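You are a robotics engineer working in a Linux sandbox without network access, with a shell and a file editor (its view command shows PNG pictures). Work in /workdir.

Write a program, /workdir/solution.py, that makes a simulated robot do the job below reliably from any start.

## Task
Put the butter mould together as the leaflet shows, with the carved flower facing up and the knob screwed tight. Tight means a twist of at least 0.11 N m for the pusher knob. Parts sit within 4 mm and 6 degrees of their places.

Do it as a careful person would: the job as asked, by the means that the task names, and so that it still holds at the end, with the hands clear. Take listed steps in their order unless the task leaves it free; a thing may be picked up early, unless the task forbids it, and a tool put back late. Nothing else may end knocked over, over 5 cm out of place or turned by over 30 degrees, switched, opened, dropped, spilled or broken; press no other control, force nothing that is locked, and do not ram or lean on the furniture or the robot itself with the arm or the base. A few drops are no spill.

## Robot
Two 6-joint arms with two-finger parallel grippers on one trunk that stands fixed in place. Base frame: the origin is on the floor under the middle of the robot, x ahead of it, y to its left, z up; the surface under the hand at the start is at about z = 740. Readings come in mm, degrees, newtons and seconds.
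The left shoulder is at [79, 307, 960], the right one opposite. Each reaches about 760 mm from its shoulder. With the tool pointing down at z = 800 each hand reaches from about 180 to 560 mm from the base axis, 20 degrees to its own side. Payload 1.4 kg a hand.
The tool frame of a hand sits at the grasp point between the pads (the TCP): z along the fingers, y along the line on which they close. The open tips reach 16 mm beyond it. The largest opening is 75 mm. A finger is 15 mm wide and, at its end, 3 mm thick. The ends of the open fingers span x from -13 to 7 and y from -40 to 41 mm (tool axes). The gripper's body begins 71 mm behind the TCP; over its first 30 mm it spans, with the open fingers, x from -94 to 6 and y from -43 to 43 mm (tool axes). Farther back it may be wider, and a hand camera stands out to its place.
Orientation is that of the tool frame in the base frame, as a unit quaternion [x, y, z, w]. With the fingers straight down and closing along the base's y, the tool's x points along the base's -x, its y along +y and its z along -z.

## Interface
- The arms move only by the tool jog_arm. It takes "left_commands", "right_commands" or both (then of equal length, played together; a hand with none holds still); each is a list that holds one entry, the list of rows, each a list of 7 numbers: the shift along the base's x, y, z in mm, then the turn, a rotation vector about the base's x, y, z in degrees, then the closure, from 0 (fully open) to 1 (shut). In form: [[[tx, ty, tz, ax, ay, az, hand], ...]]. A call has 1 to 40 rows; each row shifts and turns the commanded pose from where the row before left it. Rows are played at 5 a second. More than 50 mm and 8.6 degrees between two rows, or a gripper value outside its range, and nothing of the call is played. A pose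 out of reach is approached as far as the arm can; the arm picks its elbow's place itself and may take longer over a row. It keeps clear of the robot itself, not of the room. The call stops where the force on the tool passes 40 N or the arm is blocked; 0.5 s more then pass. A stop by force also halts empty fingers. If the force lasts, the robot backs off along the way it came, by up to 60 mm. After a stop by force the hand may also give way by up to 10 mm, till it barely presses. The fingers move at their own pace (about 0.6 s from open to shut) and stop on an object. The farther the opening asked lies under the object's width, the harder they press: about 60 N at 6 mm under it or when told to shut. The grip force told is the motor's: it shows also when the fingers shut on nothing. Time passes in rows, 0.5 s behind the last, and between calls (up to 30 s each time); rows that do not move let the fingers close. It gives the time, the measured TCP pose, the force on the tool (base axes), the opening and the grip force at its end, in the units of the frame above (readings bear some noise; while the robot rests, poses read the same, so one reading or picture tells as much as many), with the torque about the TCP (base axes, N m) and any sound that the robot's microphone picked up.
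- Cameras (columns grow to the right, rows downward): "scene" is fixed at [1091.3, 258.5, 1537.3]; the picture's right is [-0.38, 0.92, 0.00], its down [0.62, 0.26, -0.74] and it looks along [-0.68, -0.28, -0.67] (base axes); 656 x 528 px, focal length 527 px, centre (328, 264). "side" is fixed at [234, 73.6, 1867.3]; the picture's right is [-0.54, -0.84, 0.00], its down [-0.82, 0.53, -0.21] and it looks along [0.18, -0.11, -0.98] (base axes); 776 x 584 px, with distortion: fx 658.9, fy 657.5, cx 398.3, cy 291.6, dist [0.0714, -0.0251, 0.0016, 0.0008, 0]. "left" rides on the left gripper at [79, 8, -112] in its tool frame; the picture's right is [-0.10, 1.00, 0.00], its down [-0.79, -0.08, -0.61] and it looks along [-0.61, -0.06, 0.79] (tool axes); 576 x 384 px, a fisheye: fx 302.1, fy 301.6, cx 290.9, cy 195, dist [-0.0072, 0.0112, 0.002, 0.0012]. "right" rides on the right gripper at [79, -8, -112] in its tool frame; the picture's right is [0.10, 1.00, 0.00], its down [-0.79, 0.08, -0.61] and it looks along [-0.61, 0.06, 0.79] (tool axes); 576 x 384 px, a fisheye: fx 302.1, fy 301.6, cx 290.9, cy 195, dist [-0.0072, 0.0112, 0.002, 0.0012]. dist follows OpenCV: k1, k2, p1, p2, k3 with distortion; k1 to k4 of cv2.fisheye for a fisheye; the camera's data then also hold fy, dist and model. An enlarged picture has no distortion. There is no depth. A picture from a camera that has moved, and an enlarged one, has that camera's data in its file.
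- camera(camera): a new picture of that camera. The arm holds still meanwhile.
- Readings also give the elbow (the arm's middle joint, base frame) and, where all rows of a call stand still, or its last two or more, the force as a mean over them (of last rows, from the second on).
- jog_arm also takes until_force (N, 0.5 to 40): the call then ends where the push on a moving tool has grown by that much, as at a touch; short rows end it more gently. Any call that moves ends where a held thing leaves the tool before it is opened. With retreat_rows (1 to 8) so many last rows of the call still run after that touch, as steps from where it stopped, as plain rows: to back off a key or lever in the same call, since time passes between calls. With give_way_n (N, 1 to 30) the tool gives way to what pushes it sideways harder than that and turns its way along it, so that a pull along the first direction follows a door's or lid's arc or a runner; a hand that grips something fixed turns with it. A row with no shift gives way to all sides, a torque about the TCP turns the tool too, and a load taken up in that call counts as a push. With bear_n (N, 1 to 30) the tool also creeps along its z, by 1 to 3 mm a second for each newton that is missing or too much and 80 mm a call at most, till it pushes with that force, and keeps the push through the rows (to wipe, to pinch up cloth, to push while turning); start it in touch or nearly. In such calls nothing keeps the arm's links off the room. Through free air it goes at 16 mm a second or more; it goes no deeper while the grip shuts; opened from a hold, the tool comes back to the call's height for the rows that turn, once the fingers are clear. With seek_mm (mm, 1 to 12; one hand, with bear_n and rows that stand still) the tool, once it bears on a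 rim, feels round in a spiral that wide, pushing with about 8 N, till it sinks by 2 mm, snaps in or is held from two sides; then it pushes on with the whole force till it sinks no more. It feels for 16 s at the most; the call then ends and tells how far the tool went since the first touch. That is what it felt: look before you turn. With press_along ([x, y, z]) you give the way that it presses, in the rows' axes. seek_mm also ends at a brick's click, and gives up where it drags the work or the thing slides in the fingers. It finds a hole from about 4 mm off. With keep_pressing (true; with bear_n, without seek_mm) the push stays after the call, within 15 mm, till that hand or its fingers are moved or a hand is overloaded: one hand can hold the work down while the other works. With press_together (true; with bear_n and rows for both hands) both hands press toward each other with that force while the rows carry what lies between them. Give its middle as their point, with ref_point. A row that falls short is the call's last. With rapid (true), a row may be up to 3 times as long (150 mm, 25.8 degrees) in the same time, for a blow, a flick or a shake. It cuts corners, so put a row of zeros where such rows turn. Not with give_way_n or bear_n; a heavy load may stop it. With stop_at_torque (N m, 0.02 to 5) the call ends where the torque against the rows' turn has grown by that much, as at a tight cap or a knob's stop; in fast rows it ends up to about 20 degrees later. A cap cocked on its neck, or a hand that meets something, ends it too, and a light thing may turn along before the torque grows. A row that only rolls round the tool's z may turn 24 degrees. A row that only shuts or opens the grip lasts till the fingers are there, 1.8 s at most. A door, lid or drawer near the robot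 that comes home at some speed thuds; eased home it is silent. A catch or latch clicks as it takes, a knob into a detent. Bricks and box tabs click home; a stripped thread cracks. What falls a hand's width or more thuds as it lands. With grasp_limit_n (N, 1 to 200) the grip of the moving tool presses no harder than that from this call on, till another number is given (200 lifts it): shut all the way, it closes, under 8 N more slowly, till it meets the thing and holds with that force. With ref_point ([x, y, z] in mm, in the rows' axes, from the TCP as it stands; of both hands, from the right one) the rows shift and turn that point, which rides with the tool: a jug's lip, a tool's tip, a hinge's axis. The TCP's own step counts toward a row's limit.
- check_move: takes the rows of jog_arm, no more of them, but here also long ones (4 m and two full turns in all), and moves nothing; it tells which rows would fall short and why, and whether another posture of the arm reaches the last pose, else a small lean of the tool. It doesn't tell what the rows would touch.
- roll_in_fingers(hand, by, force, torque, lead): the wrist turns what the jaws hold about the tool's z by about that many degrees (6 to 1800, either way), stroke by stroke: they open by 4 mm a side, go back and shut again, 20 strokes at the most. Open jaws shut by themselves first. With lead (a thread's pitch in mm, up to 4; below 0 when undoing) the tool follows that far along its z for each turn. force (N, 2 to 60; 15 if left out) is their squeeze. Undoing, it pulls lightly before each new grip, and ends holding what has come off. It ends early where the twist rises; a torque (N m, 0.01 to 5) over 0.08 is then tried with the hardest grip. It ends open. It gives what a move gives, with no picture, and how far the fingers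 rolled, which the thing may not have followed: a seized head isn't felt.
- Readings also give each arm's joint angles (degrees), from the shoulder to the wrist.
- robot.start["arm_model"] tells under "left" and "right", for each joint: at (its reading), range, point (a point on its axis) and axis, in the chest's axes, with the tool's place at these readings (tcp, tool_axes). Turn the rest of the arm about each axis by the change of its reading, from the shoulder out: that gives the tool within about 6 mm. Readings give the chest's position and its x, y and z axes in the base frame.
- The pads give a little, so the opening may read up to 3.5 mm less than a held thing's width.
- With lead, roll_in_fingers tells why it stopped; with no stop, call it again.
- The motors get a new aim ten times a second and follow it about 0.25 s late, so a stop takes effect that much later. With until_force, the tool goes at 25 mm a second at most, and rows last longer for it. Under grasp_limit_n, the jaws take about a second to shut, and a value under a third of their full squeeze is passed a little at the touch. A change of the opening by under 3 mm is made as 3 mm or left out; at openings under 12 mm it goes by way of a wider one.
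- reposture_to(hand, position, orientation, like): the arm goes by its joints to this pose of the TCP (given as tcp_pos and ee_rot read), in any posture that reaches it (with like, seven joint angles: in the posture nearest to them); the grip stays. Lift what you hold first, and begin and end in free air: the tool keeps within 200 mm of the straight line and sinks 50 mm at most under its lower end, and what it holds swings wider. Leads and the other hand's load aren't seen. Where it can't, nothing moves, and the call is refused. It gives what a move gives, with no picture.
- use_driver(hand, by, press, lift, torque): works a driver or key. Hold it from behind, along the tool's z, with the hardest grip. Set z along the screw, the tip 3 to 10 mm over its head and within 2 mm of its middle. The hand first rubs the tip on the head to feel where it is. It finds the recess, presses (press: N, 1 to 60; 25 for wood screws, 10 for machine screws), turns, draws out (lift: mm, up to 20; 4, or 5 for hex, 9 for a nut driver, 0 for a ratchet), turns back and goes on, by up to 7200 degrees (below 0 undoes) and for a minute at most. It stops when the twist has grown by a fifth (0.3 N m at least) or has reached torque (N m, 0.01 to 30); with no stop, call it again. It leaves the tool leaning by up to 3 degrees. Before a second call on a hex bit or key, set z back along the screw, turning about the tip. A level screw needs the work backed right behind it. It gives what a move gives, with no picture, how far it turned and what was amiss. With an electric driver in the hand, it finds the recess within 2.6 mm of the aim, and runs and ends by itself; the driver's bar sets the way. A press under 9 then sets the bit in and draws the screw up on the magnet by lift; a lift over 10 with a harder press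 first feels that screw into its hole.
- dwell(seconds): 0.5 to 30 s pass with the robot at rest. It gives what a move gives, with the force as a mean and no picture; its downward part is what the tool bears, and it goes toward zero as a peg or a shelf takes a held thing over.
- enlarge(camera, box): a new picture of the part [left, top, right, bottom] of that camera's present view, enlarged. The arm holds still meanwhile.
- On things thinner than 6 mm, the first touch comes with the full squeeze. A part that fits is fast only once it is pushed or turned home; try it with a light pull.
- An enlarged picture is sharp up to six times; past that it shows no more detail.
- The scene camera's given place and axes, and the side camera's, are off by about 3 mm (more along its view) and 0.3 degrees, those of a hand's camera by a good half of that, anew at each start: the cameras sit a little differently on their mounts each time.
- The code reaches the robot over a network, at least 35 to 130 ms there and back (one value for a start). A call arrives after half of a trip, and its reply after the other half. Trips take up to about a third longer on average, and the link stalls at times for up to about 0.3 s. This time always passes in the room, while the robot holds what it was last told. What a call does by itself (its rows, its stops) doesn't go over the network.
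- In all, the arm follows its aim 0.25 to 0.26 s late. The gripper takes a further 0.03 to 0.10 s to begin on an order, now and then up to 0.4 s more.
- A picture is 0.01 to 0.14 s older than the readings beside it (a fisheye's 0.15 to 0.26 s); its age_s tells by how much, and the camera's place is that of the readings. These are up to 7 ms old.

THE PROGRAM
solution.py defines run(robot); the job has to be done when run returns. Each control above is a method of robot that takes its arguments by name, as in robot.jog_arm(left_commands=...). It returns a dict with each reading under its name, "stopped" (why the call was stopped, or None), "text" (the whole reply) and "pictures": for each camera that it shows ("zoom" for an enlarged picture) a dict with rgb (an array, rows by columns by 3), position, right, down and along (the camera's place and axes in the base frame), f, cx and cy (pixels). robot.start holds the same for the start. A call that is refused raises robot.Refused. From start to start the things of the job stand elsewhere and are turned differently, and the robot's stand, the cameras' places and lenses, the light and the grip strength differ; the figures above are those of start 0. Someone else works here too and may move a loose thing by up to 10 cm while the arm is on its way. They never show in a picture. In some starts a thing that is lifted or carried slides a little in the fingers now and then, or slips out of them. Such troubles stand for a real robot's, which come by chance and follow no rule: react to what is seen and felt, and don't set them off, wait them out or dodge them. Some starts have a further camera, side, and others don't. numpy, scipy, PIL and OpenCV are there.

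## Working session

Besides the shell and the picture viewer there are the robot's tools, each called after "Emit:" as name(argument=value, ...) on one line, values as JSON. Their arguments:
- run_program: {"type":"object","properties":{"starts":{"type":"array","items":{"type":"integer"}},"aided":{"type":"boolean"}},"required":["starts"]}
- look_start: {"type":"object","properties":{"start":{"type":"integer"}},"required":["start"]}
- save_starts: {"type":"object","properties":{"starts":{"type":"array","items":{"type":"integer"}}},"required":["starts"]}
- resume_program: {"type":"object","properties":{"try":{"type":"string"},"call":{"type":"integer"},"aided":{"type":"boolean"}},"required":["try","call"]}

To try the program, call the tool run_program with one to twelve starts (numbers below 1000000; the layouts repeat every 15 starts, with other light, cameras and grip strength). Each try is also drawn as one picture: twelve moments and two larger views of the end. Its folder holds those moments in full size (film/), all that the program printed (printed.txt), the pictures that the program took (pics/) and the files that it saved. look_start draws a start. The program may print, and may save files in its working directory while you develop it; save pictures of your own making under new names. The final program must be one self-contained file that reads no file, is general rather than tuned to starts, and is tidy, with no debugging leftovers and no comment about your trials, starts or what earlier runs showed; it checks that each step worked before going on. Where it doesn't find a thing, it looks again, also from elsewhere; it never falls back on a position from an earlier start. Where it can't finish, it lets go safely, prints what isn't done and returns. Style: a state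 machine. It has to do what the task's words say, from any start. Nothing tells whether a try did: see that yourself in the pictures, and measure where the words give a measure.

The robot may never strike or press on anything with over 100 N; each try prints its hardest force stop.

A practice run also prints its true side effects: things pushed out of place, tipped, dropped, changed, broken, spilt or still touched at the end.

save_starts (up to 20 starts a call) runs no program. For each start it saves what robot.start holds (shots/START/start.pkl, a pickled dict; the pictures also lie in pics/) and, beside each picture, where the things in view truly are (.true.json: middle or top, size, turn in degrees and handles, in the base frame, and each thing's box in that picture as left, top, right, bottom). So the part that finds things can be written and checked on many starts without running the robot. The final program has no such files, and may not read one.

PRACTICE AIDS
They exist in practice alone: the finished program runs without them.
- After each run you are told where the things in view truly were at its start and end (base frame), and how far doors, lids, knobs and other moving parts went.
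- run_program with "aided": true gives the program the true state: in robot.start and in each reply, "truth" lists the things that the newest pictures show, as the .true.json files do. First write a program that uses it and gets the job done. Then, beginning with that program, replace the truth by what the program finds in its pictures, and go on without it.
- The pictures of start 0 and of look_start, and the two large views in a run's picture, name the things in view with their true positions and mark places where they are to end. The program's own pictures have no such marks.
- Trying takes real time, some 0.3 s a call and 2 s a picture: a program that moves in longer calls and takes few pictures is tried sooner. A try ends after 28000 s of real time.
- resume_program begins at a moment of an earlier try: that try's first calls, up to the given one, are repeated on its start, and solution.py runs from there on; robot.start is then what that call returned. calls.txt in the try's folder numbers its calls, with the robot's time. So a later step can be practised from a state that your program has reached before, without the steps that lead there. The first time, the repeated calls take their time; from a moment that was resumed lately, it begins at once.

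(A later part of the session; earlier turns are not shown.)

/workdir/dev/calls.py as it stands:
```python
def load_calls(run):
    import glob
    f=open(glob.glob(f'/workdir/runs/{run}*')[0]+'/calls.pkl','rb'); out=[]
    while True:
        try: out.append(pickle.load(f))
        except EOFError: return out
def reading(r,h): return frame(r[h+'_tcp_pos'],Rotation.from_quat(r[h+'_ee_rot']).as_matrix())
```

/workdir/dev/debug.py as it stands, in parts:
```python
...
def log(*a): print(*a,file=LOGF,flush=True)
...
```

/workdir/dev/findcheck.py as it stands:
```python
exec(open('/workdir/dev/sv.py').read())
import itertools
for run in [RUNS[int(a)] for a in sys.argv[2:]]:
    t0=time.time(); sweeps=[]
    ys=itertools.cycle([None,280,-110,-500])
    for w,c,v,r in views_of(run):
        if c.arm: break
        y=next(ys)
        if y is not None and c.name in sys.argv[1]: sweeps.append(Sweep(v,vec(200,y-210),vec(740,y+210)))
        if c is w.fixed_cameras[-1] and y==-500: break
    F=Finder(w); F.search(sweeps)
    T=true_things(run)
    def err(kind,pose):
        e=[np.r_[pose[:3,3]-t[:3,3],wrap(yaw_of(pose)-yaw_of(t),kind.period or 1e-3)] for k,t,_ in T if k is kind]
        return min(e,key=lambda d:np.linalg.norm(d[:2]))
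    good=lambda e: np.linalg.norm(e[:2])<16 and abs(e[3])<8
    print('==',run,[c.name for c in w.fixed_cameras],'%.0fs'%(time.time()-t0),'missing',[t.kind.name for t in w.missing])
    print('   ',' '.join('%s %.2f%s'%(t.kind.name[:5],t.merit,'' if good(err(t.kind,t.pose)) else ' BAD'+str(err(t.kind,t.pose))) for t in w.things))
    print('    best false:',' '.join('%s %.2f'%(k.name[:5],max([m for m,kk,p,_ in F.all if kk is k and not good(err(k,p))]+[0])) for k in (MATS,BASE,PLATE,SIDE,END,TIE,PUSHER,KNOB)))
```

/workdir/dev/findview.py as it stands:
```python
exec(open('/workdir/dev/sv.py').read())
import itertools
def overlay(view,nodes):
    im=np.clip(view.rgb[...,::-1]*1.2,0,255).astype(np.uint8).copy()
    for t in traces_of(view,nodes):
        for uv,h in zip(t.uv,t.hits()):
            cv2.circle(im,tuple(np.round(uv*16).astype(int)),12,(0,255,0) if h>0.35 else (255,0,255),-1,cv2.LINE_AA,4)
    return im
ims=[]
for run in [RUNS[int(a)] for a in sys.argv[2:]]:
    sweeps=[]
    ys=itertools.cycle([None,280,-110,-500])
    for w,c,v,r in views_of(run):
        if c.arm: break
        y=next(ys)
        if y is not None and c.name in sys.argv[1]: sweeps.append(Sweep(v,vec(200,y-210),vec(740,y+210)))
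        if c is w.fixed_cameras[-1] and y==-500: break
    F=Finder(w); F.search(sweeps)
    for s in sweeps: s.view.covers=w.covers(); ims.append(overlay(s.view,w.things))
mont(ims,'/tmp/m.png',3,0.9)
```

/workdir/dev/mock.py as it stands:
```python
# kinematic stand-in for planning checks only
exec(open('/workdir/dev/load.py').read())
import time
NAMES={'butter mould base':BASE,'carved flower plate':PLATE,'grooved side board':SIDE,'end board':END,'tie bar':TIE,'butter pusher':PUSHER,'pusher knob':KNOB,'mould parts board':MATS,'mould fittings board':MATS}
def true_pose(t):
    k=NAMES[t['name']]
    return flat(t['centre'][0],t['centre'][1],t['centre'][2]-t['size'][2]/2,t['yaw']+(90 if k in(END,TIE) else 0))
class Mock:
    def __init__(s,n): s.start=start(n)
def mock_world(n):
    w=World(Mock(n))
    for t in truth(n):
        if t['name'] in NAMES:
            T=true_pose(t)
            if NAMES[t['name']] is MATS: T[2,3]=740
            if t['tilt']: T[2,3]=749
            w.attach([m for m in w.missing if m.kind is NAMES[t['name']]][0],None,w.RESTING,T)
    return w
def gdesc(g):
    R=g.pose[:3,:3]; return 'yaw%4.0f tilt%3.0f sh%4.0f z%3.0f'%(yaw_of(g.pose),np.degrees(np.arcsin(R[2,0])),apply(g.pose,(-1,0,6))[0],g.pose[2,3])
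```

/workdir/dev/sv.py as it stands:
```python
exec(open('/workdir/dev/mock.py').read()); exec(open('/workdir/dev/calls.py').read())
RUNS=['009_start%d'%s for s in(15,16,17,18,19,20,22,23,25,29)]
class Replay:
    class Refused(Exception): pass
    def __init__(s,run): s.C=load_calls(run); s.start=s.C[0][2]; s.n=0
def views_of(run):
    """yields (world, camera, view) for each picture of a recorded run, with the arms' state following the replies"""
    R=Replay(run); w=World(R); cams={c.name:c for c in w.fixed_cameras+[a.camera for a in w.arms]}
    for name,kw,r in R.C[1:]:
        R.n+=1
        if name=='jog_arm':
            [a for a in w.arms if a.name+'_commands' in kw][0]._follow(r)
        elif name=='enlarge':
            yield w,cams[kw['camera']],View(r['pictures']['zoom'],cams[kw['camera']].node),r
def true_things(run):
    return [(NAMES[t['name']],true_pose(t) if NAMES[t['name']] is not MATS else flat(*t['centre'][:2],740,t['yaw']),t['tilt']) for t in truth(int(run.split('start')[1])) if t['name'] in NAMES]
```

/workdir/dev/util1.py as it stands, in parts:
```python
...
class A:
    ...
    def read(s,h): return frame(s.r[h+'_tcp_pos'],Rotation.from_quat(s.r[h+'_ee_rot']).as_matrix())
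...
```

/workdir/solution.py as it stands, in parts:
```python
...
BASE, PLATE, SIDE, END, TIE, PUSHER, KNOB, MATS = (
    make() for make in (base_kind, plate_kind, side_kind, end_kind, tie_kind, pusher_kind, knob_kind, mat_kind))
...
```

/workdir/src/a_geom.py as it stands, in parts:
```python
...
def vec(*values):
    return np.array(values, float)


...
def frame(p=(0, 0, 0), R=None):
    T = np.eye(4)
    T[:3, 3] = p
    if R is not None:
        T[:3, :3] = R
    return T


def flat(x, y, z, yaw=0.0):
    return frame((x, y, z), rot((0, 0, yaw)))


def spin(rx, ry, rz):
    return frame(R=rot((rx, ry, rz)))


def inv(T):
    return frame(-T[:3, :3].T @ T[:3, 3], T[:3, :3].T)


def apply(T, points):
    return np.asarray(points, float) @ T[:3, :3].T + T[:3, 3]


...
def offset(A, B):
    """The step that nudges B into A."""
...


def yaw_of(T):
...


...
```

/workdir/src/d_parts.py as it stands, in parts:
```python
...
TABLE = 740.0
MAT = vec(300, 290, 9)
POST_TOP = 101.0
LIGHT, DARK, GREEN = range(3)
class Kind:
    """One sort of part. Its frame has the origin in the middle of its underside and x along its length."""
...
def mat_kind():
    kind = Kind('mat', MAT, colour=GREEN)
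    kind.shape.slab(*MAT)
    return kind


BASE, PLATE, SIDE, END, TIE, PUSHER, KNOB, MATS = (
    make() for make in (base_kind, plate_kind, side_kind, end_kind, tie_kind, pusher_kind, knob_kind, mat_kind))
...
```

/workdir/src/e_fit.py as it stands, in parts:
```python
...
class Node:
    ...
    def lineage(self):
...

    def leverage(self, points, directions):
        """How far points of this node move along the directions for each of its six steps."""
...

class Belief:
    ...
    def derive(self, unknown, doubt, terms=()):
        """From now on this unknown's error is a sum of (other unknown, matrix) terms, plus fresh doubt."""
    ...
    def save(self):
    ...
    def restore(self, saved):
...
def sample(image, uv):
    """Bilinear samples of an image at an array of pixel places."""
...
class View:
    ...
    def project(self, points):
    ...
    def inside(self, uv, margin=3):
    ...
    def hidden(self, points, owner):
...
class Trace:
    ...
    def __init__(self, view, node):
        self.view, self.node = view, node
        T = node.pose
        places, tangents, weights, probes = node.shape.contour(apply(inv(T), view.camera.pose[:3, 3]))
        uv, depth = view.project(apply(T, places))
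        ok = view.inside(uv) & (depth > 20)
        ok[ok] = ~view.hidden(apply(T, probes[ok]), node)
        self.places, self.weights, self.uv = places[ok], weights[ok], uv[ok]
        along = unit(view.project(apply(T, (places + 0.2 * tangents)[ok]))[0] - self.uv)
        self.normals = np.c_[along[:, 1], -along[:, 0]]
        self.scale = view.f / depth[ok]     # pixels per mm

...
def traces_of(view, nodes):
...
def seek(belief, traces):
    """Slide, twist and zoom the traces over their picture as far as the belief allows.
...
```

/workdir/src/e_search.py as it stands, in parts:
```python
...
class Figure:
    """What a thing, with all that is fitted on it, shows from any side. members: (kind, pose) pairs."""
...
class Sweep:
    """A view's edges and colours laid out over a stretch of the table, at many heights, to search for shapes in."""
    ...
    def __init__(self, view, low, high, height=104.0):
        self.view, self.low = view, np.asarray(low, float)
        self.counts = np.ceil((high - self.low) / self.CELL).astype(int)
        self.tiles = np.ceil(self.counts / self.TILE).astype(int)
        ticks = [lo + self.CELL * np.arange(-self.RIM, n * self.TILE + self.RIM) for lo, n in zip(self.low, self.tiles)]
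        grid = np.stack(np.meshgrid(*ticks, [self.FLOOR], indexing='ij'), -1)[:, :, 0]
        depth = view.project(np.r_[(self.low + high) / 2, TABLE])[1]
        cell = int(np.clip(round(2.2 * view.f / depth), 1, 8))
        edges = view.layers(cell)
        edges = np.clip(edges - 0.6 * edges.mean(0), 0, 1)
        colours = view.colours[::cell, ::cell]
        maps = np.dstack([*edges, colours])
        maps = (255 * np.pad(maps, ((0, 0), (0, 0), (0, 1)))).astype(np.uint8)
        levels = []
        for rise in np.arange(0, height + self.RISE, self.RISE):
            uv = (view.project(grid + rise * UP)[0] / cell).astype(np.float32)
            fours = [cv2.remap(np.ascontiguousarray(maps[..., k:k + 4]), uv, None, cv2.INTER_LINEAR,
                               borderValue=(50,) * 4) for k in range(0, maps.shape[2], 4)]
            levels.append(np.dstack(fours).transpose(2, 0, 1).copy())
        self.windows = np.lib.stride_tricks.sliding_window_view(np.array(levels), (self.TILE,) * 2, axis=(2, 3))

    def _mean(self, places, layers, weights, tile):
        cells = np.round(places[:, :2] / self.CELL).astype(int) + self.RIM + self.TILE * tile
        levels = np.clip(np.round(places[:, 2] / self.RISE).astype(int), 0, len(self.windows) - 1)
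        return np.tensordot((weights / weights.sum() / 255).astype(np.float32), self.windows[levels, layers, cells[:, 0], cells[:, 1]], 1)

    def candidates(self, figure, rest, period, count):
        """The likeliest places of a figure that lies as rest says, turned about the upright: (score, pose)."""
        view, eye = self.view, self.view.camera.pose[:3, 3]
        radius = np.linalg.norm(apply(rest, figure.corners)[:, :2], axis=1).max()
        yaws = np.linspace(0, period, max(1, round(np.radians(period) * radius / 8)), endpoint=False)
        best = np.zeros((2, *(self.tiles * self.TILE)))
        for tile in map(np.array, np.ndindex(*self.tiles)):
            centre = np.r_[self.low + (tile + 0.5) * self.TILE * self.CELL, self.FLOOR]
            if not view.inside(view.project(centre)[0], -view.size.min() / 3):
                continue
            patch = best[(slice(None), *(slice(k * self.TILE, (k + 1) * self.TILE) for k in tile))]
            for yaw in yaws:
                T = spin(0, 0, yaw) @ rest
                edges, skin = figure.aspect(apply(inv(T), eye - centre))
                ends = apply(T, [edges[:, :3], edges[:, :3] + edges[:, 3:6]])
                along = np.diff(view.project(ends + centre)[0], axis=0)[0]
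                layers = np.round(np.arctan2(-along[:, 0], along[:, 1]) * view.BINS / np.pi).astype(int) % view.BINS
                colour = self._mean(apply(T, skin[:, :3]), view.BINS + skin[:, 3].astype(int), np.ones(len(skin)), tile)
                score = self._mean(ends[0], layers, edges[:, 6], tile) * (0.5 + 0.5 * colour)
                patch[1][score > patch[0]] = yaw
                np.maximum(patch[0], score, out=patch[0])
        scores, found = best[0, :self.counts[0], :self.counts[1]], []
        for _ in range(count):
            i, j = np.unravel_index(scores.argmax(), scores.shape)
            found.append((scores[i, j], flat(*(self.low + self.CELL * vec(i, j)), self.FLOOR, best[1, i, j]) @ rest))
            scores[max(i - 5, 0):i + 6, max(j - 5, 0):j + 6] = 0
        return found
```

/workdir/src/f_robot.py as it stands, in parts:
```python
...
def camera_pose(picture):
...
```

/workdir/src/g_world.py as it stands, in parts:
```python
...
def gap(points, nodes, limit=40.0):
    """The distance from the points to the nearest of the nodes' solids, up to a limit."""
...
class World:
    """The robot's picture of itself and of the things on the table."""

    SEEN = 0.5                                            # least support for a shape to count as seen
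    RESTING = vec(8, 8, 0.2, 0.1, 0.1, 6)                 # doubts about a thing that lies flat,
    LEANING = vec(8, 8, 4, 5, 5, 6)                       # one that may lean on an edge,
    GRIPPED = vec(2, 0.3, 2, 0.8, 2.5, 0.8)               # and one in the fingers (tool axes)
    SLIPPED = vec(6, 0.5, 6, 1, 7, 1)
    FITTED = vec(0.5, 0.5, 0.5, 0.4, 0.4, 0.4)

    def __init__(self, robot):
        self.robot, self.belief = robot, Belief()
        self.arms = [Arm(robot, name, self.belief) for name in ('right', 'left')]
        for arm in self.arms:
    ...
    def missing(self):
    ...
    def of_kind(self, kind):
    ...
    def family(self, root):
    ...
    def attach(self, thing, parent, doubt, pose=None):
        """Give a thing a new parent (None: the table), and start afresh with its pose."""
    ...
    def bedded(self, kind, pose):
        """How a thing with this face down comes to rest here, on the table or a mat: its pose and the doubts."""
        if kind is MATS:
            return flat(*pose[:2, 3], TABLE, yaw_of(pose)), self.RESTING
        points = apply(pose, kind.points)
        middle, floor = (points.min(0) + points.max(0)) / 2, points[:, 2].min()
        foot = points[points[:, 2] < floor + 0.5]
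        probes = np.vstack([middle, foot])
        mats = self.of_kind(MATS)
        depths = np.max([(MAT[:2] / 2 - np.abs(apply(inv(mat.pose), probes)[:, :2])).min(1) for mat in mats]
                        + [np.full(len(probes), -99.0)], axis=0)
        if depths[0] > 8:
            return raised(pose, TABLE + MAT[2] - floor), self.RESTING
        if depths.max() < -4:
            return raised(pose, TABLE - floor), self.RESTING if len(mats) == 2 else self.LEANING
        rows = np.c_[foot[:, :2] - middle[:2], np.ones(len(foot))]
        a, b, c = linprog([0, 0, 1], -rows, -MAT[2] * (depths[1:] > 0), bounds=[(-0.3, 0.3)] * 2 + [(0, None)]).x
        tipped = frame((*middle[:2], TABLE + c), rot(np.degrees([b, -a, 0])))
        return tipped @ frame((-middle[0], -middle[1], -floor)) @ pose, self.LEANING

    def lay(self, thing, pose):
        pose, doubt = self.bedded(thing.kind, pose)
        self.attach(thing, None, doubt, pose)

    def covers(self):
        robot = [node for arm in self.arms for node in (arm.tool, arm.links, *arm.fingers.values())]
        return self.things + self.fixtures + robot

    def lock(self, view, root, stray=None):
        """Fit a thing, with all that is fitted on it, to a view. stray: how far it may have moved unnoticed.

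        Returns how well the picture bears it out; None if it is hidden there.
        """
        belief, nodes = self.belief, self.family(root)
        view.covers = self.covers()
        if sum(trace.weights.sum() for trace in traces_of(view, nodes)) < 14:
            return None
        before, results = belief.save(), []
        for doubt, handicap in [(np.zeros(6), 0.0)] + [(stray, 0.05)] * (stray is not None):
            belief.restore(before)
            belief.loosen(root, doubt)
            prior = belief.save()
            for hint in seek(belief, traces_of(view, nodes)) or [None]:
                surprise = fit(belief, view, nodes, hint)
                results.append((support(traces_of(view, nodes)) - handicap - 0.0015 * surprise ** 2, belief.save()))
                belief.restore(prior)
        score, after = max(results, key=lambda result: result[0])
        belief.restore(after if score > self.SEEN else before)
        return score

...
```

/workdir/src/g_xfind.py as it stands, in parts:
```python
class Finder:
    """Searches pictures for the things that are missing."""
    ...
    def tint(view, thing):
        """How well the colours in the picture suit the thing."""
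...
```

View /tmp/m.png

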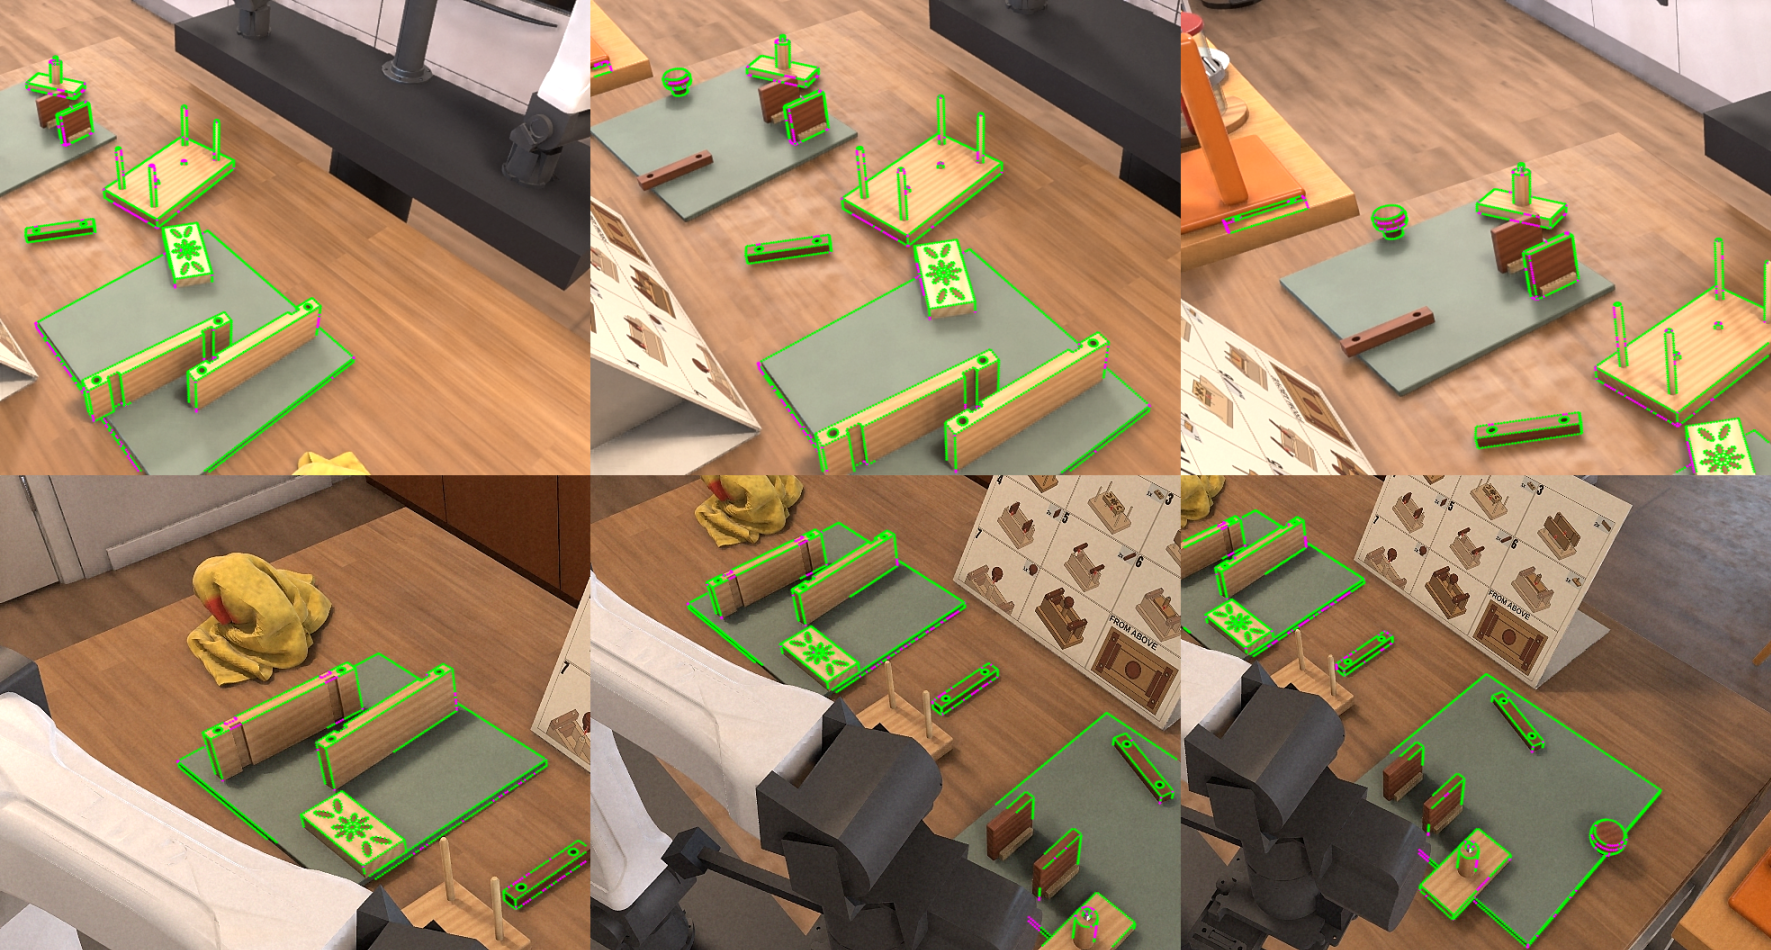

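```bash
cd /workdir && cat > /tmp/t.py <<'E'
exec(open('/workdir/dev/sv.py').read())
import itertools
for run in RUNS:
    ys=itertools.cycle([None,280,-110,-500]); T=true_things(run); out=[]
    for w,c,v,r in views_of(run):
        if c.arm: break
        y=next(ys)
        if y in(280,-500):
            F=Finder(w); sw=Sweep(v,vec(200,y-210),vec(740,y+210)); m=w.stock[1]; o=[]
            for score,pose in sw.candidates(F.figures[MATS],np.eye(4),180,3):
                b=w.belief.save(); w.lay(m,pose); s=w.lock(v,m); 
                e=min([np.linalg.norm(m.pose[:2,3]-t[:2,3]) for k,t,_ in T if k is MATS])
                o.append('%.2f/%.2f/%.2f e%3.0f'%(score,s or 0,F.tint(v,m),e)); w.belief.restore(b); m.found=False
            logs=np.log(v.rgb+4); red=logs[...,0]-logs[...,1]
            print(run[4:],c.name,y,' | '.join(o),'p65 %.2f'%np.percentile(red,65))
E
python3 /tmp/t.py
```

```text
start15 scene 280 0.55/0.86/0.64 e  4 | 0.33/0.85/0.64 e 14 | 0.33/0.85/0.64 e  9 p65 0.38
start15 scene -500 0.50/0.77/0.77 e  8 | 0.34/0.77/0.77 e  3 | 0.31/0.74/0.77 e 20 p65 0.35
start15 side 280 0.55/0.78/0.67 e  5 | 0.33/0.78/0.67 e 15 | 0.31/0.74/0.65 e 18 p65 0.36
start15 side -500 0.62/0.88/0.86 e  6 | 0.38/0.87/0.86 e 11 | 0.35/0.40/0.68 e 66 p65 0.37
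start16 scene 280 0.54/0.74/0.67 e  5 | 0.37/0.72/0.67 e  3 | 0.36/0.62/0.65 e 28 p65 0.32
start16 scene -500 0.58/0.84/0.80 e  5 | 0.36/0.84/0.80 e  9 | 0.36/0.84/0.80 e 10 p65 0.32
start16 side 280 0.60/0.75/0.70 e 21 | 0.34/0.84/0.72 e  5 | 0.33/0.82/0.72 e 12 p65 0.33
start16 side -500 0.64/0.87/0.80 e  6 | 0.39/0.87/0.80 e  3 | 0.37/0.87/0.80 e 14 p65 0.34
start17 scene 280 0.42/0.73/0.69 e  3 | 0.30/0.70/0.69 e 15 | 0.30/0.58/0.64 e 28 p65 0.32
start17 scene -500 0.46/0.62/0.70 e 24 | 0.36/0.63/0.74 e  2 | 0.32/0.42/0.63 e 74 p65 0.27
start17 side 280 0.57/0.82/0.76 e  2 | 0.34/0.73/0.71 e 31 | 0.32/0.80/0.76 e  6 p65 0.29
start17 side -500 0.55/0.72/0.85 e  3 | 0.40/0.71/0.85 e  8 | 0.34/0.71/0.85 e  5 p65 0.30
start18 scene 280 0.50/0.71/0.68 e  3 | 0.28/0.71/0.68 e 12 | 0.26/0.70/0.68 e 21 p65 0.25
start18 scene -500 0.54/0.75/0.75 e  4 | 0.36/0.74/0.75 e 11 | 0.32/0.73/0.75 e  7 p65 0.25
start18 side 280 0.54/0.72/0.68 e 11 | 0.30/0.71/0.72 e  5 | 0.28/0.69/0.72 e 10 p65 0.21
start18 side -500 0.58/0.86/0.82 e  2 | 0.38/0.86/0.82 e  8 | 0.36/0.41/0.62 e 67 p65 0.25
start19 scene 280 0.44/0.71/0.54 e 12 | 0.32/0.73/0.57 e 14 | 0.30/0.74/0.57 e  6 p65 0.35
start19 scene -500 0.44/0.74/0.78 e  4 | 0.38/0.73/0.78 e  4 | 0.31/0.56/0.56 e 83 p65 0.30
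start19 side 280 0.59/0.83/0.70 e  1 | 0.37/0.82/0.70 e 13 | 0.34/0.76/0.66 e 40 p65 0.31
start19 side -500 0.59/0.84/0.81 e  2 | 0.43/0.83/0.81 e  7 | 0.38/0.81/0.81 e  9 p65 0.31
start20 scene 280 0.46/0.83/0.67 e  3 | 0.31/0.43/0.49 e 66 | 0.29/0.38/0.45 e 87 p65 0.37
start20 scene -500 0.43/0.69/0.69 e  4 | 0.32/0.66/0.67 e 12 | 0.32/0.55/0.66 e 15 p65 0.34
start20 side 280 0.56/0.83/0.77 e  0 | 0.34/0.82/0.77 e  7 | 0.32/0.82/0.77 e  5 p65 0.36
start20 side -500 0.52/0.70/0.74 e 12 | 0.36/0.69/0.74 e  6 | 0.32/0.57/0.72 e 27 p65 0.37
start22 scene 280 0.51/0.65/0.66 e  5 | 0.36/0.49/0.60 e 13 | 0.33/0.64/0.66 e 11 p65 0.35
start22 scene -500 0.58/0.89/0.81 e  2 | 0.44/0.89/0.81 e  7 | 0.41/0.84/0.81 e  7 p65 0.35
start22 side 280 0.61/0.83/0.82 e  3 | 0.37/0.82/0.82 e 10 | 0.33/0.83/0.82 e  3 p65 0.31
start22 side -500 0.59/0.85/0.78 e  3 | 0.45/0.85/0.78 e  9 | 0.41/0.69/0.73 e 20 p65 0.32
start23 scene 280 0.59/0.78/0.77 e  5 | 0.37/0.72/0.72 e 12 | 0.35/0.77/0.77 e 10 p65 0.35
start23 scene -500 0.55/0.72/0.83 e  5 | 0.36/0.72/0.82 e  6 | 0.36/0.61/0.79 e 24 p65 0.35
start23 side 280 0.55/0.78/0.70 e 15 | 0.32/0.77/0.76 e 11 | 0.31/0.77/0.76 e 11 p65 0.28
start23 side -500 0.53/0.82/0.83 e  4 | 0.38/0.81/0.83 e  7 | 0.35/0.81/0.83 e  8 p65 0.28
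start25 scene 280 0.49/0.76/0.58 e  8 | 0.36/0.78/0.58 e  7 | 0.33/0.49/0.50 e 39 p65 0.29
start25 scene -500 0.46/0.68/0.73 e622 | 0.35/0.58/0.71 e648 | 0.34/0.54/0.69 e665 p65 0.28
start25 side 280 0.61/0.90/0.73 e  5 | 0.38/0.88/0.73 e  8 | 0.33/0.89/0.73 e  2 p65 0.38
start25 side -500 0.55/0.80/0.77 e631 | 0.35/0.39/0.63 e680 | 0.35/0.79/0.77 e629 p65 0.39
start29 scene 280 0.48/0.69/0.64 e  6 | 0.37/0.65/0.59 e 18 | 0.35/0.57/0.59 e 31 p65 0.36
start29 scene -500 0.56/0.81/0.83 e597 | 0.39/0.80/0.83 e598 | 0.36/0.79/0.83 e597 p65 0.35
start29 side 280 0.56/0.79/0.81 e  5 | 0.37/0.78/0.81 e  8 | 0.37/0.70/0.75 e  6 p65 0.37
start29 side -500 0.54/0.76/0.78 e594 | 0.38/0.75/0.78 e593 | 0.34/0.69/0.76 e600 p65 0.36
```

```bash
cd /workdir && python3 - <<'E'
p='src/g_world.py'; s=open(p).read()
s=s.replace("""    RESTING = vec(8, 8, 0.2, 0.1, 0.1, 6)                 # doubts about a thing that lies flat,
    LEANING = vec(8, 8, 4, 5, 5, 6)                       # one that may lean on an edge,""","""    RESTING = vec(40, 40, 0.2, 0.1, 0.1, 15)              # doubts about a thing that lies flat,
    LEANING = vec(40, 40, 4, 4, 4, 15)                    # one that may lean on an edge,""")
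s=s.replace("""        if kind is MATS:
            return flat(*pose[:2, 3], TABLE, yaw_of(pose)), self.RESTING
""","""        if kind is MATS:
            return flat(*pose[:2, 3], TABLE, yaw_of(pose)), np.zeros(6)
""")
s=s.replace("if depths[0] > 8:","if depths[0] > 12:").replace("if depths.max() < -4:","if depths.max() < -8:")
s=s.replace("def lock(self, view, root, stray=None):","def lock(self, view, root, stray=None, seeking=True):")
s=s.replace("for hint in seek(belief, traces_of(view, nodes)) or [None]:","for hint in seeking and seek(belief, traces_of(view, nodes)) or [None]:")
s=s.replace('''    def covers(self):''','''    def mat_row(self):
        """A frame between the two mats, x pointing away from the robot, and how far they reach to either side."""
        right, left = sorted((mat.pose[:3, 3] for mat in self.of_kind(MATS)), key=lambda p: p[1])
        way = left - right
        return flat(*(left + right) / 2, np.degrees(np.arctan2(-way[0], way[1]))), (np.linalg.norm(way) + MAT[0]) / 2

    def covers(self):''')
open(p,'w').write(s)
p='src/d_parts.py'; s=open(p).read()
s=s.replace("MAT = vec(300, 290, 9)","MAT = vec(295, 295, 9)").replace("Kind('mat', MAT, colour=GREEN)","Kind('mat', MAT, colour=GREEN, period=90.0)")
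open(p,'w').write(s)
p='src/e_fit.py'; s=open(p).read()
s=s.replace("""        self.places, self.weights, self.uv = places[ok], weights[ok], uv[ok]
""","""        self.places, self.weights, self.uv = places[ok], weights[ok], uv[ok]
        self.share = self.weights.sum() / weights.sum()
""")
open(p,'w').write(s)
E
cat > src/g_xfind.py <<'E'


class Finder:
    """Searches pictures for the things that are missing."""

    LEAD = 0.22                             # least score in a sweep that is worth a try
    SURE = 0.56                             # least merit of a find

    def __init__(self, world):
        self.world = world
        self.figures = {kind: Figure([(kind, np.eye(4))]) for kind in {thing.kind for thing in world.stock}}

    def figure(self, thing):
        fitted = self.world.family(thing)[1:]
        if not fitted:
            return self.figures[thing.kind]
        return Figure([(thing.kind, np.eye(4))] + [(part.kind, part.value) for part in fitted])

    def candidates(self, thing, sweep):
        """A sweep's best places for the thing, as (score, pose), each moved along its ray to the height of its bed."""
        kind, eye = thing.kind, sweep.view.camera.pose[:3, 3]
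        rest = spin(0, 0, yaw_of(thing.value) - 90) if thing is self.world.base else np.eye(4)
        for score, pose in sweep.candidates(self.figure(thing), rest, kind.period, 4):
            if score > self.LEAD:
                ray = pose[:3, 3] - eye
                pose = frame(ray * (self.world.bedded(kind, pose)[0][2, 3] - pose[2, 3]) / ray[2]) @ pose
                yield score, pose
                if kind is SIDE:
                    yield score, pose @ spin(0, 0, 180)

    def plausible(self, thing):
        """Whether it lies near the mats, and inside nothing else."""
        world = self.world
        if len(world.of_kind(MATS)) == 2:
            row, reach = world.mat_row()
            x, y, _ = apply(inv(row), thing.pose[:3, 3])
            if x > MAT[0] / 2 + 60 or abs(y) > reach + 60:
                return False
        others = [other for other in world.things if other not in world.family(thing) and other.kind is not MATS]
        return gap(apply(thing.pose, thing.shape.skin[:, :3] - 4 * thing.shape.skin[:, 3:]), others, 1.0) >= 0

    @staticmethod
    def tint(view, thing):
        """How well the colours in the picture suit the thing."""
        points = apply(thing.pose, thing.shape.skin[:, :3] + 0.5 * thing.shape.skin[:, 3:])
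        uv = view.project(points)[0]
        shown = view.inside(uv)
        shown[shown] = ~view.hidden(points[shown], thing)
        return sample(view.colours, uv[shown])[:, thing.kind.colour].mean() if shown.any() else 0.0

    def merit(self, thing, pose, views):
        """Lay a thing at a pose and fit it to the views. Returns how well they bear it out."""
        world = self.world
        world.lay(thing, pose)
        scores = []
        for view in views:
            score = world.lock(view, thing, seeking=bool(scores)) if self.plausible(thing) else None
            if score is not None:
                shown = max(trace.share for trace in traces_of(view, world.family(thing)))
                scores.append(score * (0.6 + 0.4 * self.tint(view, thing)) * min(1.0, 0.5 + shown))
            if max(scores, default=0) < 0.4:
                return 0.0
        return (max(scores) + np.mean(scores)) / 2 if self.plausible(thing) else 0.0

    def attempt(self, thing, pose, views, least):
        """The merit of a thing at a pose; it counts as found there if that is enough."""
        before = self.world.belief.save()
        merit = self.merit(thing, pose, views)
        if merit < least:
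            self.world.belief.restore(before)
            thing.found = False
        thing.merit = merit
        return merit

    def find_mats(self, sweeps):
        world = self.world
        for mat in [thing for thing in world.missing if thing.kind is MATS]:
            leads = [(score, pose) for sweep in sweeps for score, pose in self.candidates(mat, sweep) if score > 0.38 and
                     all(np.linalg.norm(offset(pose, other.pose)[:2]) > MAT[0] for other in world.of_kind(MATS))]
            if leads:
                world.lay(mat, max(leads, key=lambda lead: lead[0])[1])

    def search(self, sweeps):
        """Find what can be found in these sweeps: the mats first, as the rest may lie on them."""
        world, leads = self.world, []
        self.find_mats(sweeps)
        for thing in {thing.kind: thing for thing in world.missing if thing.kind is not MATS}.values():
            for sweep in sweeps:
                for _, pose in self.candidates(thing, sweep):
                    views = [sweep.view] + [other.view for other in sweeps if other.view.camera is not sweep.view.camera
                                            and other.covers(pose[:2, 3])][:1]
                    leads.append((self.attempt(thing, pose, views, np.inf), thing.kind, pose, views))
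        self.all = leads
        for merit, kind, pose, views in sorted(leads, key=lambda lead: -lead[0]):
            thing = next((thing for thing in world.missing if thing.kind is kind), None)
            if thing and merit > self.SURE - 0.1:
                self.attempt(thing, pose, views, self.SURE)
E
python3 - <<'E'
p='/workdir/src/e_search.py'; s=open(p).read()
s=s.replace('''    def _mean(self''','''    def covers(self, place):
        return (np.abs(place - self.low - self.counts * self.CELL / 2) < self.counts * self.CELL / 2).all()

    def _mean(self''')
open(p,'w').write(s)
p='/workdir/dev/findcheck.py'; s=open(p).read()
s=s.replace("t.merit,","getattr(t,'merit',0),").replace("abs(e[3])<8","abs(e[3])<12").replace("(MATS,BASE","(BASE")
open(p,'w').write(s)
E
(python3 dev/findcheck.py scene 0 1 2 3 4 > /tmp/a.txt 2>&1 &  python3 dev/findcheck.py scene 5 6 7 8 9 > /tmp/b.txt 2>&1; wait); cat /tmp/a.txt /tmp/b.txt
```

```text
== 009_start15 ['scene', 'side'] 8s missing ['base board', 'tie bar', 'pusher']
    mat 0.00 mat 0.00 flowe 0.87 side  0.90 side  0.87 end b 0.64 end b 0.58 tie b 0.73 knob 0.65
    best false: base  0.00 flowe 0.00 side  0.78 end b 0.51 tie b 0.49 pushe 0.47 knob 0.00
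== 009_start16 ['scene', 'side'] 8s missing ['tie bar']
    base  0.77 mat 0.00 mat 0.00 flowe 0.89 side  0.86 side  0.85 end b 0.73 end b 0.70 tie b 0.71 pushe 0.76 knob 0.73
    best false: base  0.00 flowe 0.44 side  0.76 end b 0.41 tie b 0.49 pushe 0.47 knob 0.00
== 009_start17 ['scene', 'side'] 9s missing ['tie bar', 'pusher', 'knob']
    base  0.75 mat 0.00 BAD[-0.15 16.4   0.   -1.61] mat 0.00 flowe 0.87 side  0.84 side  0.85 end b 0.61 end b 0.60 tie b 0.78
    best false: base  0.42 flowe 0.42 side  0.79 end b 0.73 tie b 0.48 pushe 0.70 knob 0.68
== 009_start18 ['scene', 'side'] 8s missing []
    base  0.77 mat 0.00 mat 0.00 flowe 0.89 side  0.82 side  0.88 end b 0.75 end b 0.73 tie b 0.78 tie b 0.77 pushe 0.64 knob 0.71
    best false: base  0.00 flowe 0.00 side  0.73 end b 0.42 tie b 0.47 pushe 0.44 knob 0.00
== 009_start19 ['scene', 'side'] 9s missing ['base board', 'end board', 'tie bar']
    mat 0.00 mat 0.00 flowe 0.93 side  0.88 side  0.87 end b 0.81 tie b 0.79 pushe 0.76 knob 0.67
    best false: base  0.00 flowe 0.43 side  0.83 end b 0.51 tie b 0.46 pushe 0.46 knob 0.00
== 009_start20 ['scene', 'side'] 9s missing ['base board', 'end board', 'tie bar', 'tie bar', 'pusher', 'knob']
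    mat 0.00 mat 0.00 flowe 0.90 side  0.90 side  0.87 end b 0.63
    best false: base  0.00 flowe 0.00 side  0.83 end b 0.63 tie b 0.53 pushe 0.56 knob 0.00
== 009_start22 ['scene', 'side'] 9s missing ['base board', 'side board', 'end board', 'end board', 'tie bar', 'pusher', 'knob']
    mat 0.00 mat 0.00 flowe 0.91 side  0.80 tie b 0.81
    best false: base  0.00 flowe 0.45 side  0.76 end b 0.63 tie b 0.53 pushe 0.47 knob 0.00
== 009_start23 ['scene', 'side'] 9s missing ['base board', 'side board', 'side board', 'end board', 'tie bar', 'tie bar', 'pusher', 'knob']
    mat 0.00 mat 0.00 flowe 0.88 end b 0.69
    best false: base  0.40 flowe 0.00 side  0.76 end b 0.54 tie b 0.46 pushe 0.44 knob 0.00
== 009_start25 ['scene', 'side'] 9s missing ['base board', 'flower plate', 'end board', 'tie bar', 'tie bar', 'pusher']
    mat 0.00 BAD[   4.26 -629.96    0.      0.8 ] mat 0.00 side  0.90 side  0.59 end b 0.78 knob 0.73
    best false: base  0.42 flowe 0.43 side  0.75 end b 0.45 tie b 0.48 pushe 0.44 knob 0.00
== 009_start29 ['scene', 'side'] 9s missing []
    base  0.76 mat 0.00 BAD[  12.31 -595.9     0.     -4.  ] mat 0.00 flowe 0.87 side  0.90 side  0.83 end b 0.74 end b 0.75 tie b 0.73 tie b 0.72 pushe 0.63 knob 0.74
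    best false: base  0.00 flowe 0.50 side  0.80 end b 0.41 tie b 0.47 pushe 0.55 knob 0.00
```

```bash
cd /workdir && python3 - <<'E'
p='src/g_world.py'; s=open(p).read()
s=s.replace("vec(40, 40, 0.2, 0.1, 0.1, 15) ","vec(6, 6, 0.2, 0.1, 0.1, 5)    ").replace("vec(40, 40, 4, 4, 4, 15) ","vec(6, 6, 4, 4, 4, 5)    ")
s=s.replace("def lock(self, view, root, stray=None, seeking=True):","def lock(self, view, root, stray=None):")
s=s.replace("for hint in seeking and seek(belief, traces_of(view, nodes)) or [None]:","for hint in seek(belief, traces_of(view, nodes)) or [None]:")
a=s.index("    def lay(self"); b=s.index("    def mat_row")
s=s[:a]+'''    def lay(self, thing, pose, camera=None):
        """Let a thing rest at about this pose. If a camera showed it there, it shares that camera's error."""
        pose, doubt = self.bedded(thing.kind, pose)
        self.attach(thing, None, doubt, pose)
        if camera:
            ray = pose[:3, 3] - camera.pose[:3, 3]
            ways = np.c_[np.eye(2), -ray[:2] / ray[2]]
            terms = [(node, np.eye(6, 2) @ node.leverage(pose[:3, 3], ways)) for node in camera.lineage()]
            self.belief.derive(thing, doubt, terms)

'''+s[b:]
open(p,'w').write(s)
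p='src/g_xfind.py'; s=open(p).read()
a=s.index("    def candidates("); b=s.index("    def plausible")
s=s[:a]+'''    def candidates(self, thing, sweep):
        """A sweep's best places for the thing: (score, how it lies, its place as the camera has it)."""
        kind = thing.kind
        rest = spin(0, 0, yaw_of(thing.value) - 90) if thing is self.world.base else np.eye(4)
        for score, pose in sweep.candidates(self.figure(thing), rest, kind.period, 4):
            if score > self.LEAD:
                for flip in (0, 180) if kind is SIDE else (0,):
                    yield score, pose @ spin(0, 0, flip), apply(inv(sweep.camera_pose), pose[:3, 3])

    def lay(self, thing, pose, sighted, view):
        """Lay a thing where the camera's ray to it meets its bed."""
        eye = view.camera.pose[:3, 3]
        ray = apply(view.camera.pose, sighted) - eye
        height = pose[2, 3]
        for _ in range(2):
            placed = frame(eye + ray * (height - eye[2]) / ray[2], pose[:3, :3])
            height = self.world.bedded(thing.kind, placed)[0][2, 3]
        self.world.lay(thing, placed, view.camera)

'''+s[b:]
s=s.replace('''    def merit(self, thing, pose, views):
        """Lay a thing at a pose and fit it to the views. Returns how well they bear it out."""
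        world = self.world
        world.lay(thing, pose)
        scores = []
''','''    def merit(self, thing, views):
        """Fit a thing to the views. Returns how well they bear it out."""
        world, scores = self.world, []
''').replace("world.lock(view, thing, seeking=bool(scores))","world.lock(view, thing)")
s=s.replace('''    def attempt(self, thing, pose, views, least):
        """The merit of a thing at a pose; it counts as found there if that is enough."""
        before = self.world.belief.save()
        merit = self.merit(thing, pose, views)
''','''    def attempt(self, thing, lead, views, least):
        """The merit of a thing at a lead; it counts as found there if that is enough."""
        before = self.world.belief.save()
        self.lay(thing, *lead, views[0])
        merit = self.merit(thing, views)
''')
a=s.index("    def find_mats")
s=s[:a]+'''    def find_mats(self, sweeps):
        world = self.world
        for mat in [thing for thing in world.missing if thing.kind is MATS]:
            leads = [(score, pose, sighted, sweep.view) for sweep in sweeps
                     for score, pose, sighted in self.candidates(mat, sweep) if score > 0.38 and
                     all(np.linalg.norm(offset(pose, other.pose)[:2]) > MAT[0] for other in world.of_kind(MATS))]
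            if leads:
                self.lay(mat, *max(leads, key=lambda lead: lead[0])[1:])

    def search(self, sweeps):
        """Find what can be found in these sweeps: the mats first, as the rest may lie on them."""
        world, leads = self.world, []
        self.find_mats(sweeps)
        for thing in {thing.kind: thing for thing in world.missing if thing.kind is not MATS}.values():
            for sweep in sweeps:
                for _, *lead in self.candidates(thing, sweep):
                    views = [sweep.view] + [other.view for other in sweeps if other.view.camera is not sweep.view.camera
                                            and other.covers(lead[0][:2, 3])][:1]
                    leads.append((self.attempt(thing, lead, views, np.inf), thing.kind, lead, views))
        self.all = [(a, b, c[0], d) for a, b, c, d in leads]
        for merit, kind, lead, views in sorted(leads, key=lambda lead: -lead[0]):
            thing = next((thing for thing in world.missing if thing.kind is kind), None)
            if thing and merit > self.SURE - 0.1:
                self.attempt(thing, lead, views, self.SURE)
'''
open(p,'w').write(s)
p='src/e_search.py'; s=open(p).read()
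s=s.replace("self.view, self.low = view, np.asarray(low, float)","self.view, self.camera_pose, self.low = view, view.camera.pose, np.asarray(low, float)")
s=s.replace("view, eye = self.view, self.view.camera.pose[:3, 3]","view, eye = self.view, self.camera_pose[:3, 3]")
open(p,'w').write(s)
p='dev/findcheck.py'; s=open(p).read()
s=s.replace("<16 and","<22 and")
open(p,'w').write(s)
E
(python3 dev/findcheck.py scene 0 1 2 3 4 > /tmp/a.txt 2>&1 &  python3 dev/findcheck.py scene 5 6 7 8 9 > /tmp/b.txt 2>&1; wait); cat /tmp/a.txt /tmp/b.txt
```

```text
== 009_start15 ['scene', 'side'] 12s missing ['tie bar']
    base  0.73 mat 0.00 mat 0.00 flowe 0.87 side  0.90 side  0.87 end b 0.65 end b 0.63 tie b 0.73 pushe 0.82 knob 0.64
    best false: base  0.72 flowe 0.85 side  0.88 end b 0.70 tie b 0.72 pushe 0.81 knob 0.00
== 009_start16 ['scene', 'side'] 12s missing []
    base  0.77 mat 0.00 mat 0.00 flowe 0.89 side  0.86 side  0.85 end b 0.73 end b 0.70 tie b 0.71 tie b 0.67 pushe 0.76 knob 0.73
    best false: base  0.76 flowe 0.44 side  0.83 end b 0.47 tie b 0.49 pushe 0.47 knob 0.00
== 009_start17 ['scene', 'side'] 14s missing ['tie bar']
    base  0.75 mat 0.00 mat 0.00 flowe 0.87 side  0.84 side  0.85 end b 0.70 end b 0.72 tie b 0.78 pushe 0.71 knob 0.66
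    best false: base  0.74 flowe 0.87 side  0.79 end b 0.69 tie b 0.78 pushe 0.71 knob 0.00
== 009_start18 ['scene', 'side'] 13s missing []
    base  0.77 mat 0.00 mat 0.00 flowe 0.89 side  0.82 side  0.88 end b 0.74 end b 0.73 tie b 0.78 tie b 0.77 pushe 0.64 knob 0.71
    best false: base  0.75 flowe 0.88 side  0.81 end b 0.47 tie b 0.47 pushe 0.46 knob 0.00
== 009_start19 ['scene', 'side'] 13s missing ['base board']
    mat 0.00 mat 0.00 flowe 0.93 side  0.88 side  0.87 end b 0.81 end b 0.70 tie b 0.79 tie b 0.70 pushe 0.76 knob 0.67
    best false: base  0.00 flowe 0.90 side  0.87 end b 0.53 tie b 0.68 pushe 0.75 knob 0.00
== 009_start20 ['scene', 'side'] 13s missing ['tie bar']
    base  0.74 mat 0.00 mat 0.00 flowe 0.90 side  0.90 side  0.87 end b 0.75 end b 0.67 tie b 0.67 pushe 0.77 knob 0.59
    best false: base  0.72 flowe 0.86 side  0.83 end b 0.78 tie b 0.53 pushe 0.64 knob 0.00
== 009_start22 ['scene', 'side'] 15s missing []
    base  0.80 mat 0.00 mat 0.00 flowe 0.91 side  0.86 side  0.89 end b 0.74 end b 0.74 tie b 0.82 tie b 0.73 pushe 0.73 knob 0.73
    best false: base  0.00 flowe 0.88 side  0.76 end b 0.61 tie b 0.79 pushe 0.71 knob 0.00
== 009_start23 ['scene', 'side'] 15s missing []
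    base  0.77 mat 0.00 mat 0.00 flowe 0.88 side  0.85 side  0.78 end b 0.69 end b 0.61 tie b 0.77 tie b 0.76 pushe 0.76 knob 0.73
    best false: base  0.77 flowe 0.85 side  0.76 end b 0.70 tie b 0.75 pushe 0.44 knob 0.00
== 009_start25 ['scene', 'side'] 16s missing []
    base  0.82 mat 0.00 BAD[   5.13 -625.19    0.      0.8 ] mat 0.00 flowe 0.88 side  0.90 side  0.88 end b 0.77 end b 0.78 tie b 0.78 tie b 0.69 pushe 0.77 knob 0.73
    best false: base  0.80 flowe 0.43 side  0.88 end b 0.49 tie b 0.52 pushe 0.44 knob 0.00
== 009_start29 ['scene', 'side'] 13s missing []
    base  0.76 mat 0.00 BAD[  13.48 -597.02    0.     -4.  ] mat 0.00 flowe 0.87 side  0.90 side  0.83 end b 0.74 end b 0.75 tie b 0.75 tie b 0.71 pushe 0.63 knob 0.74
    best false: base  0.75 flowe 0.85 side  0.80 end b 0.00 tie b 0.47 pushe 0.61 knob 0.00
```

```bash
cd /workdir && python3 dev/findview.py scene 0 2 5 && python3 - <<'E'
import cv2
m=cv2.imread('/tmp/m.png'); H,W=m.shape[:2]; h=H//3; w=W//3
import numpy as np
cv2.imwrite('/tmp/m.png',np.hstack([m[k*h:(k+1)*h,2*w:3*w] for k in range(3)]))
E
python3 - <<'E'
exec(open('/workdir/dev/sv.py').read())
for r in (0,2,5): print([(p[:3,3].round(),round(yaw_of(p)),t) for k,p,t in true_things(RUNS[r]) if k is TIE])
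E
```

```text
[(array([593., -54., 740.]), 91, 0), (array([ 510., -361.,  749.]), -4, 0)]
[(array([ 605., -128.,  740.]), 154, 0), (array([ 656., -365.,  749.]), -178, 0)]
[(array([ 612., -259.,  749.]), 122, 0), (array([ 585., -518.,  749.]), -83, 0)]
```

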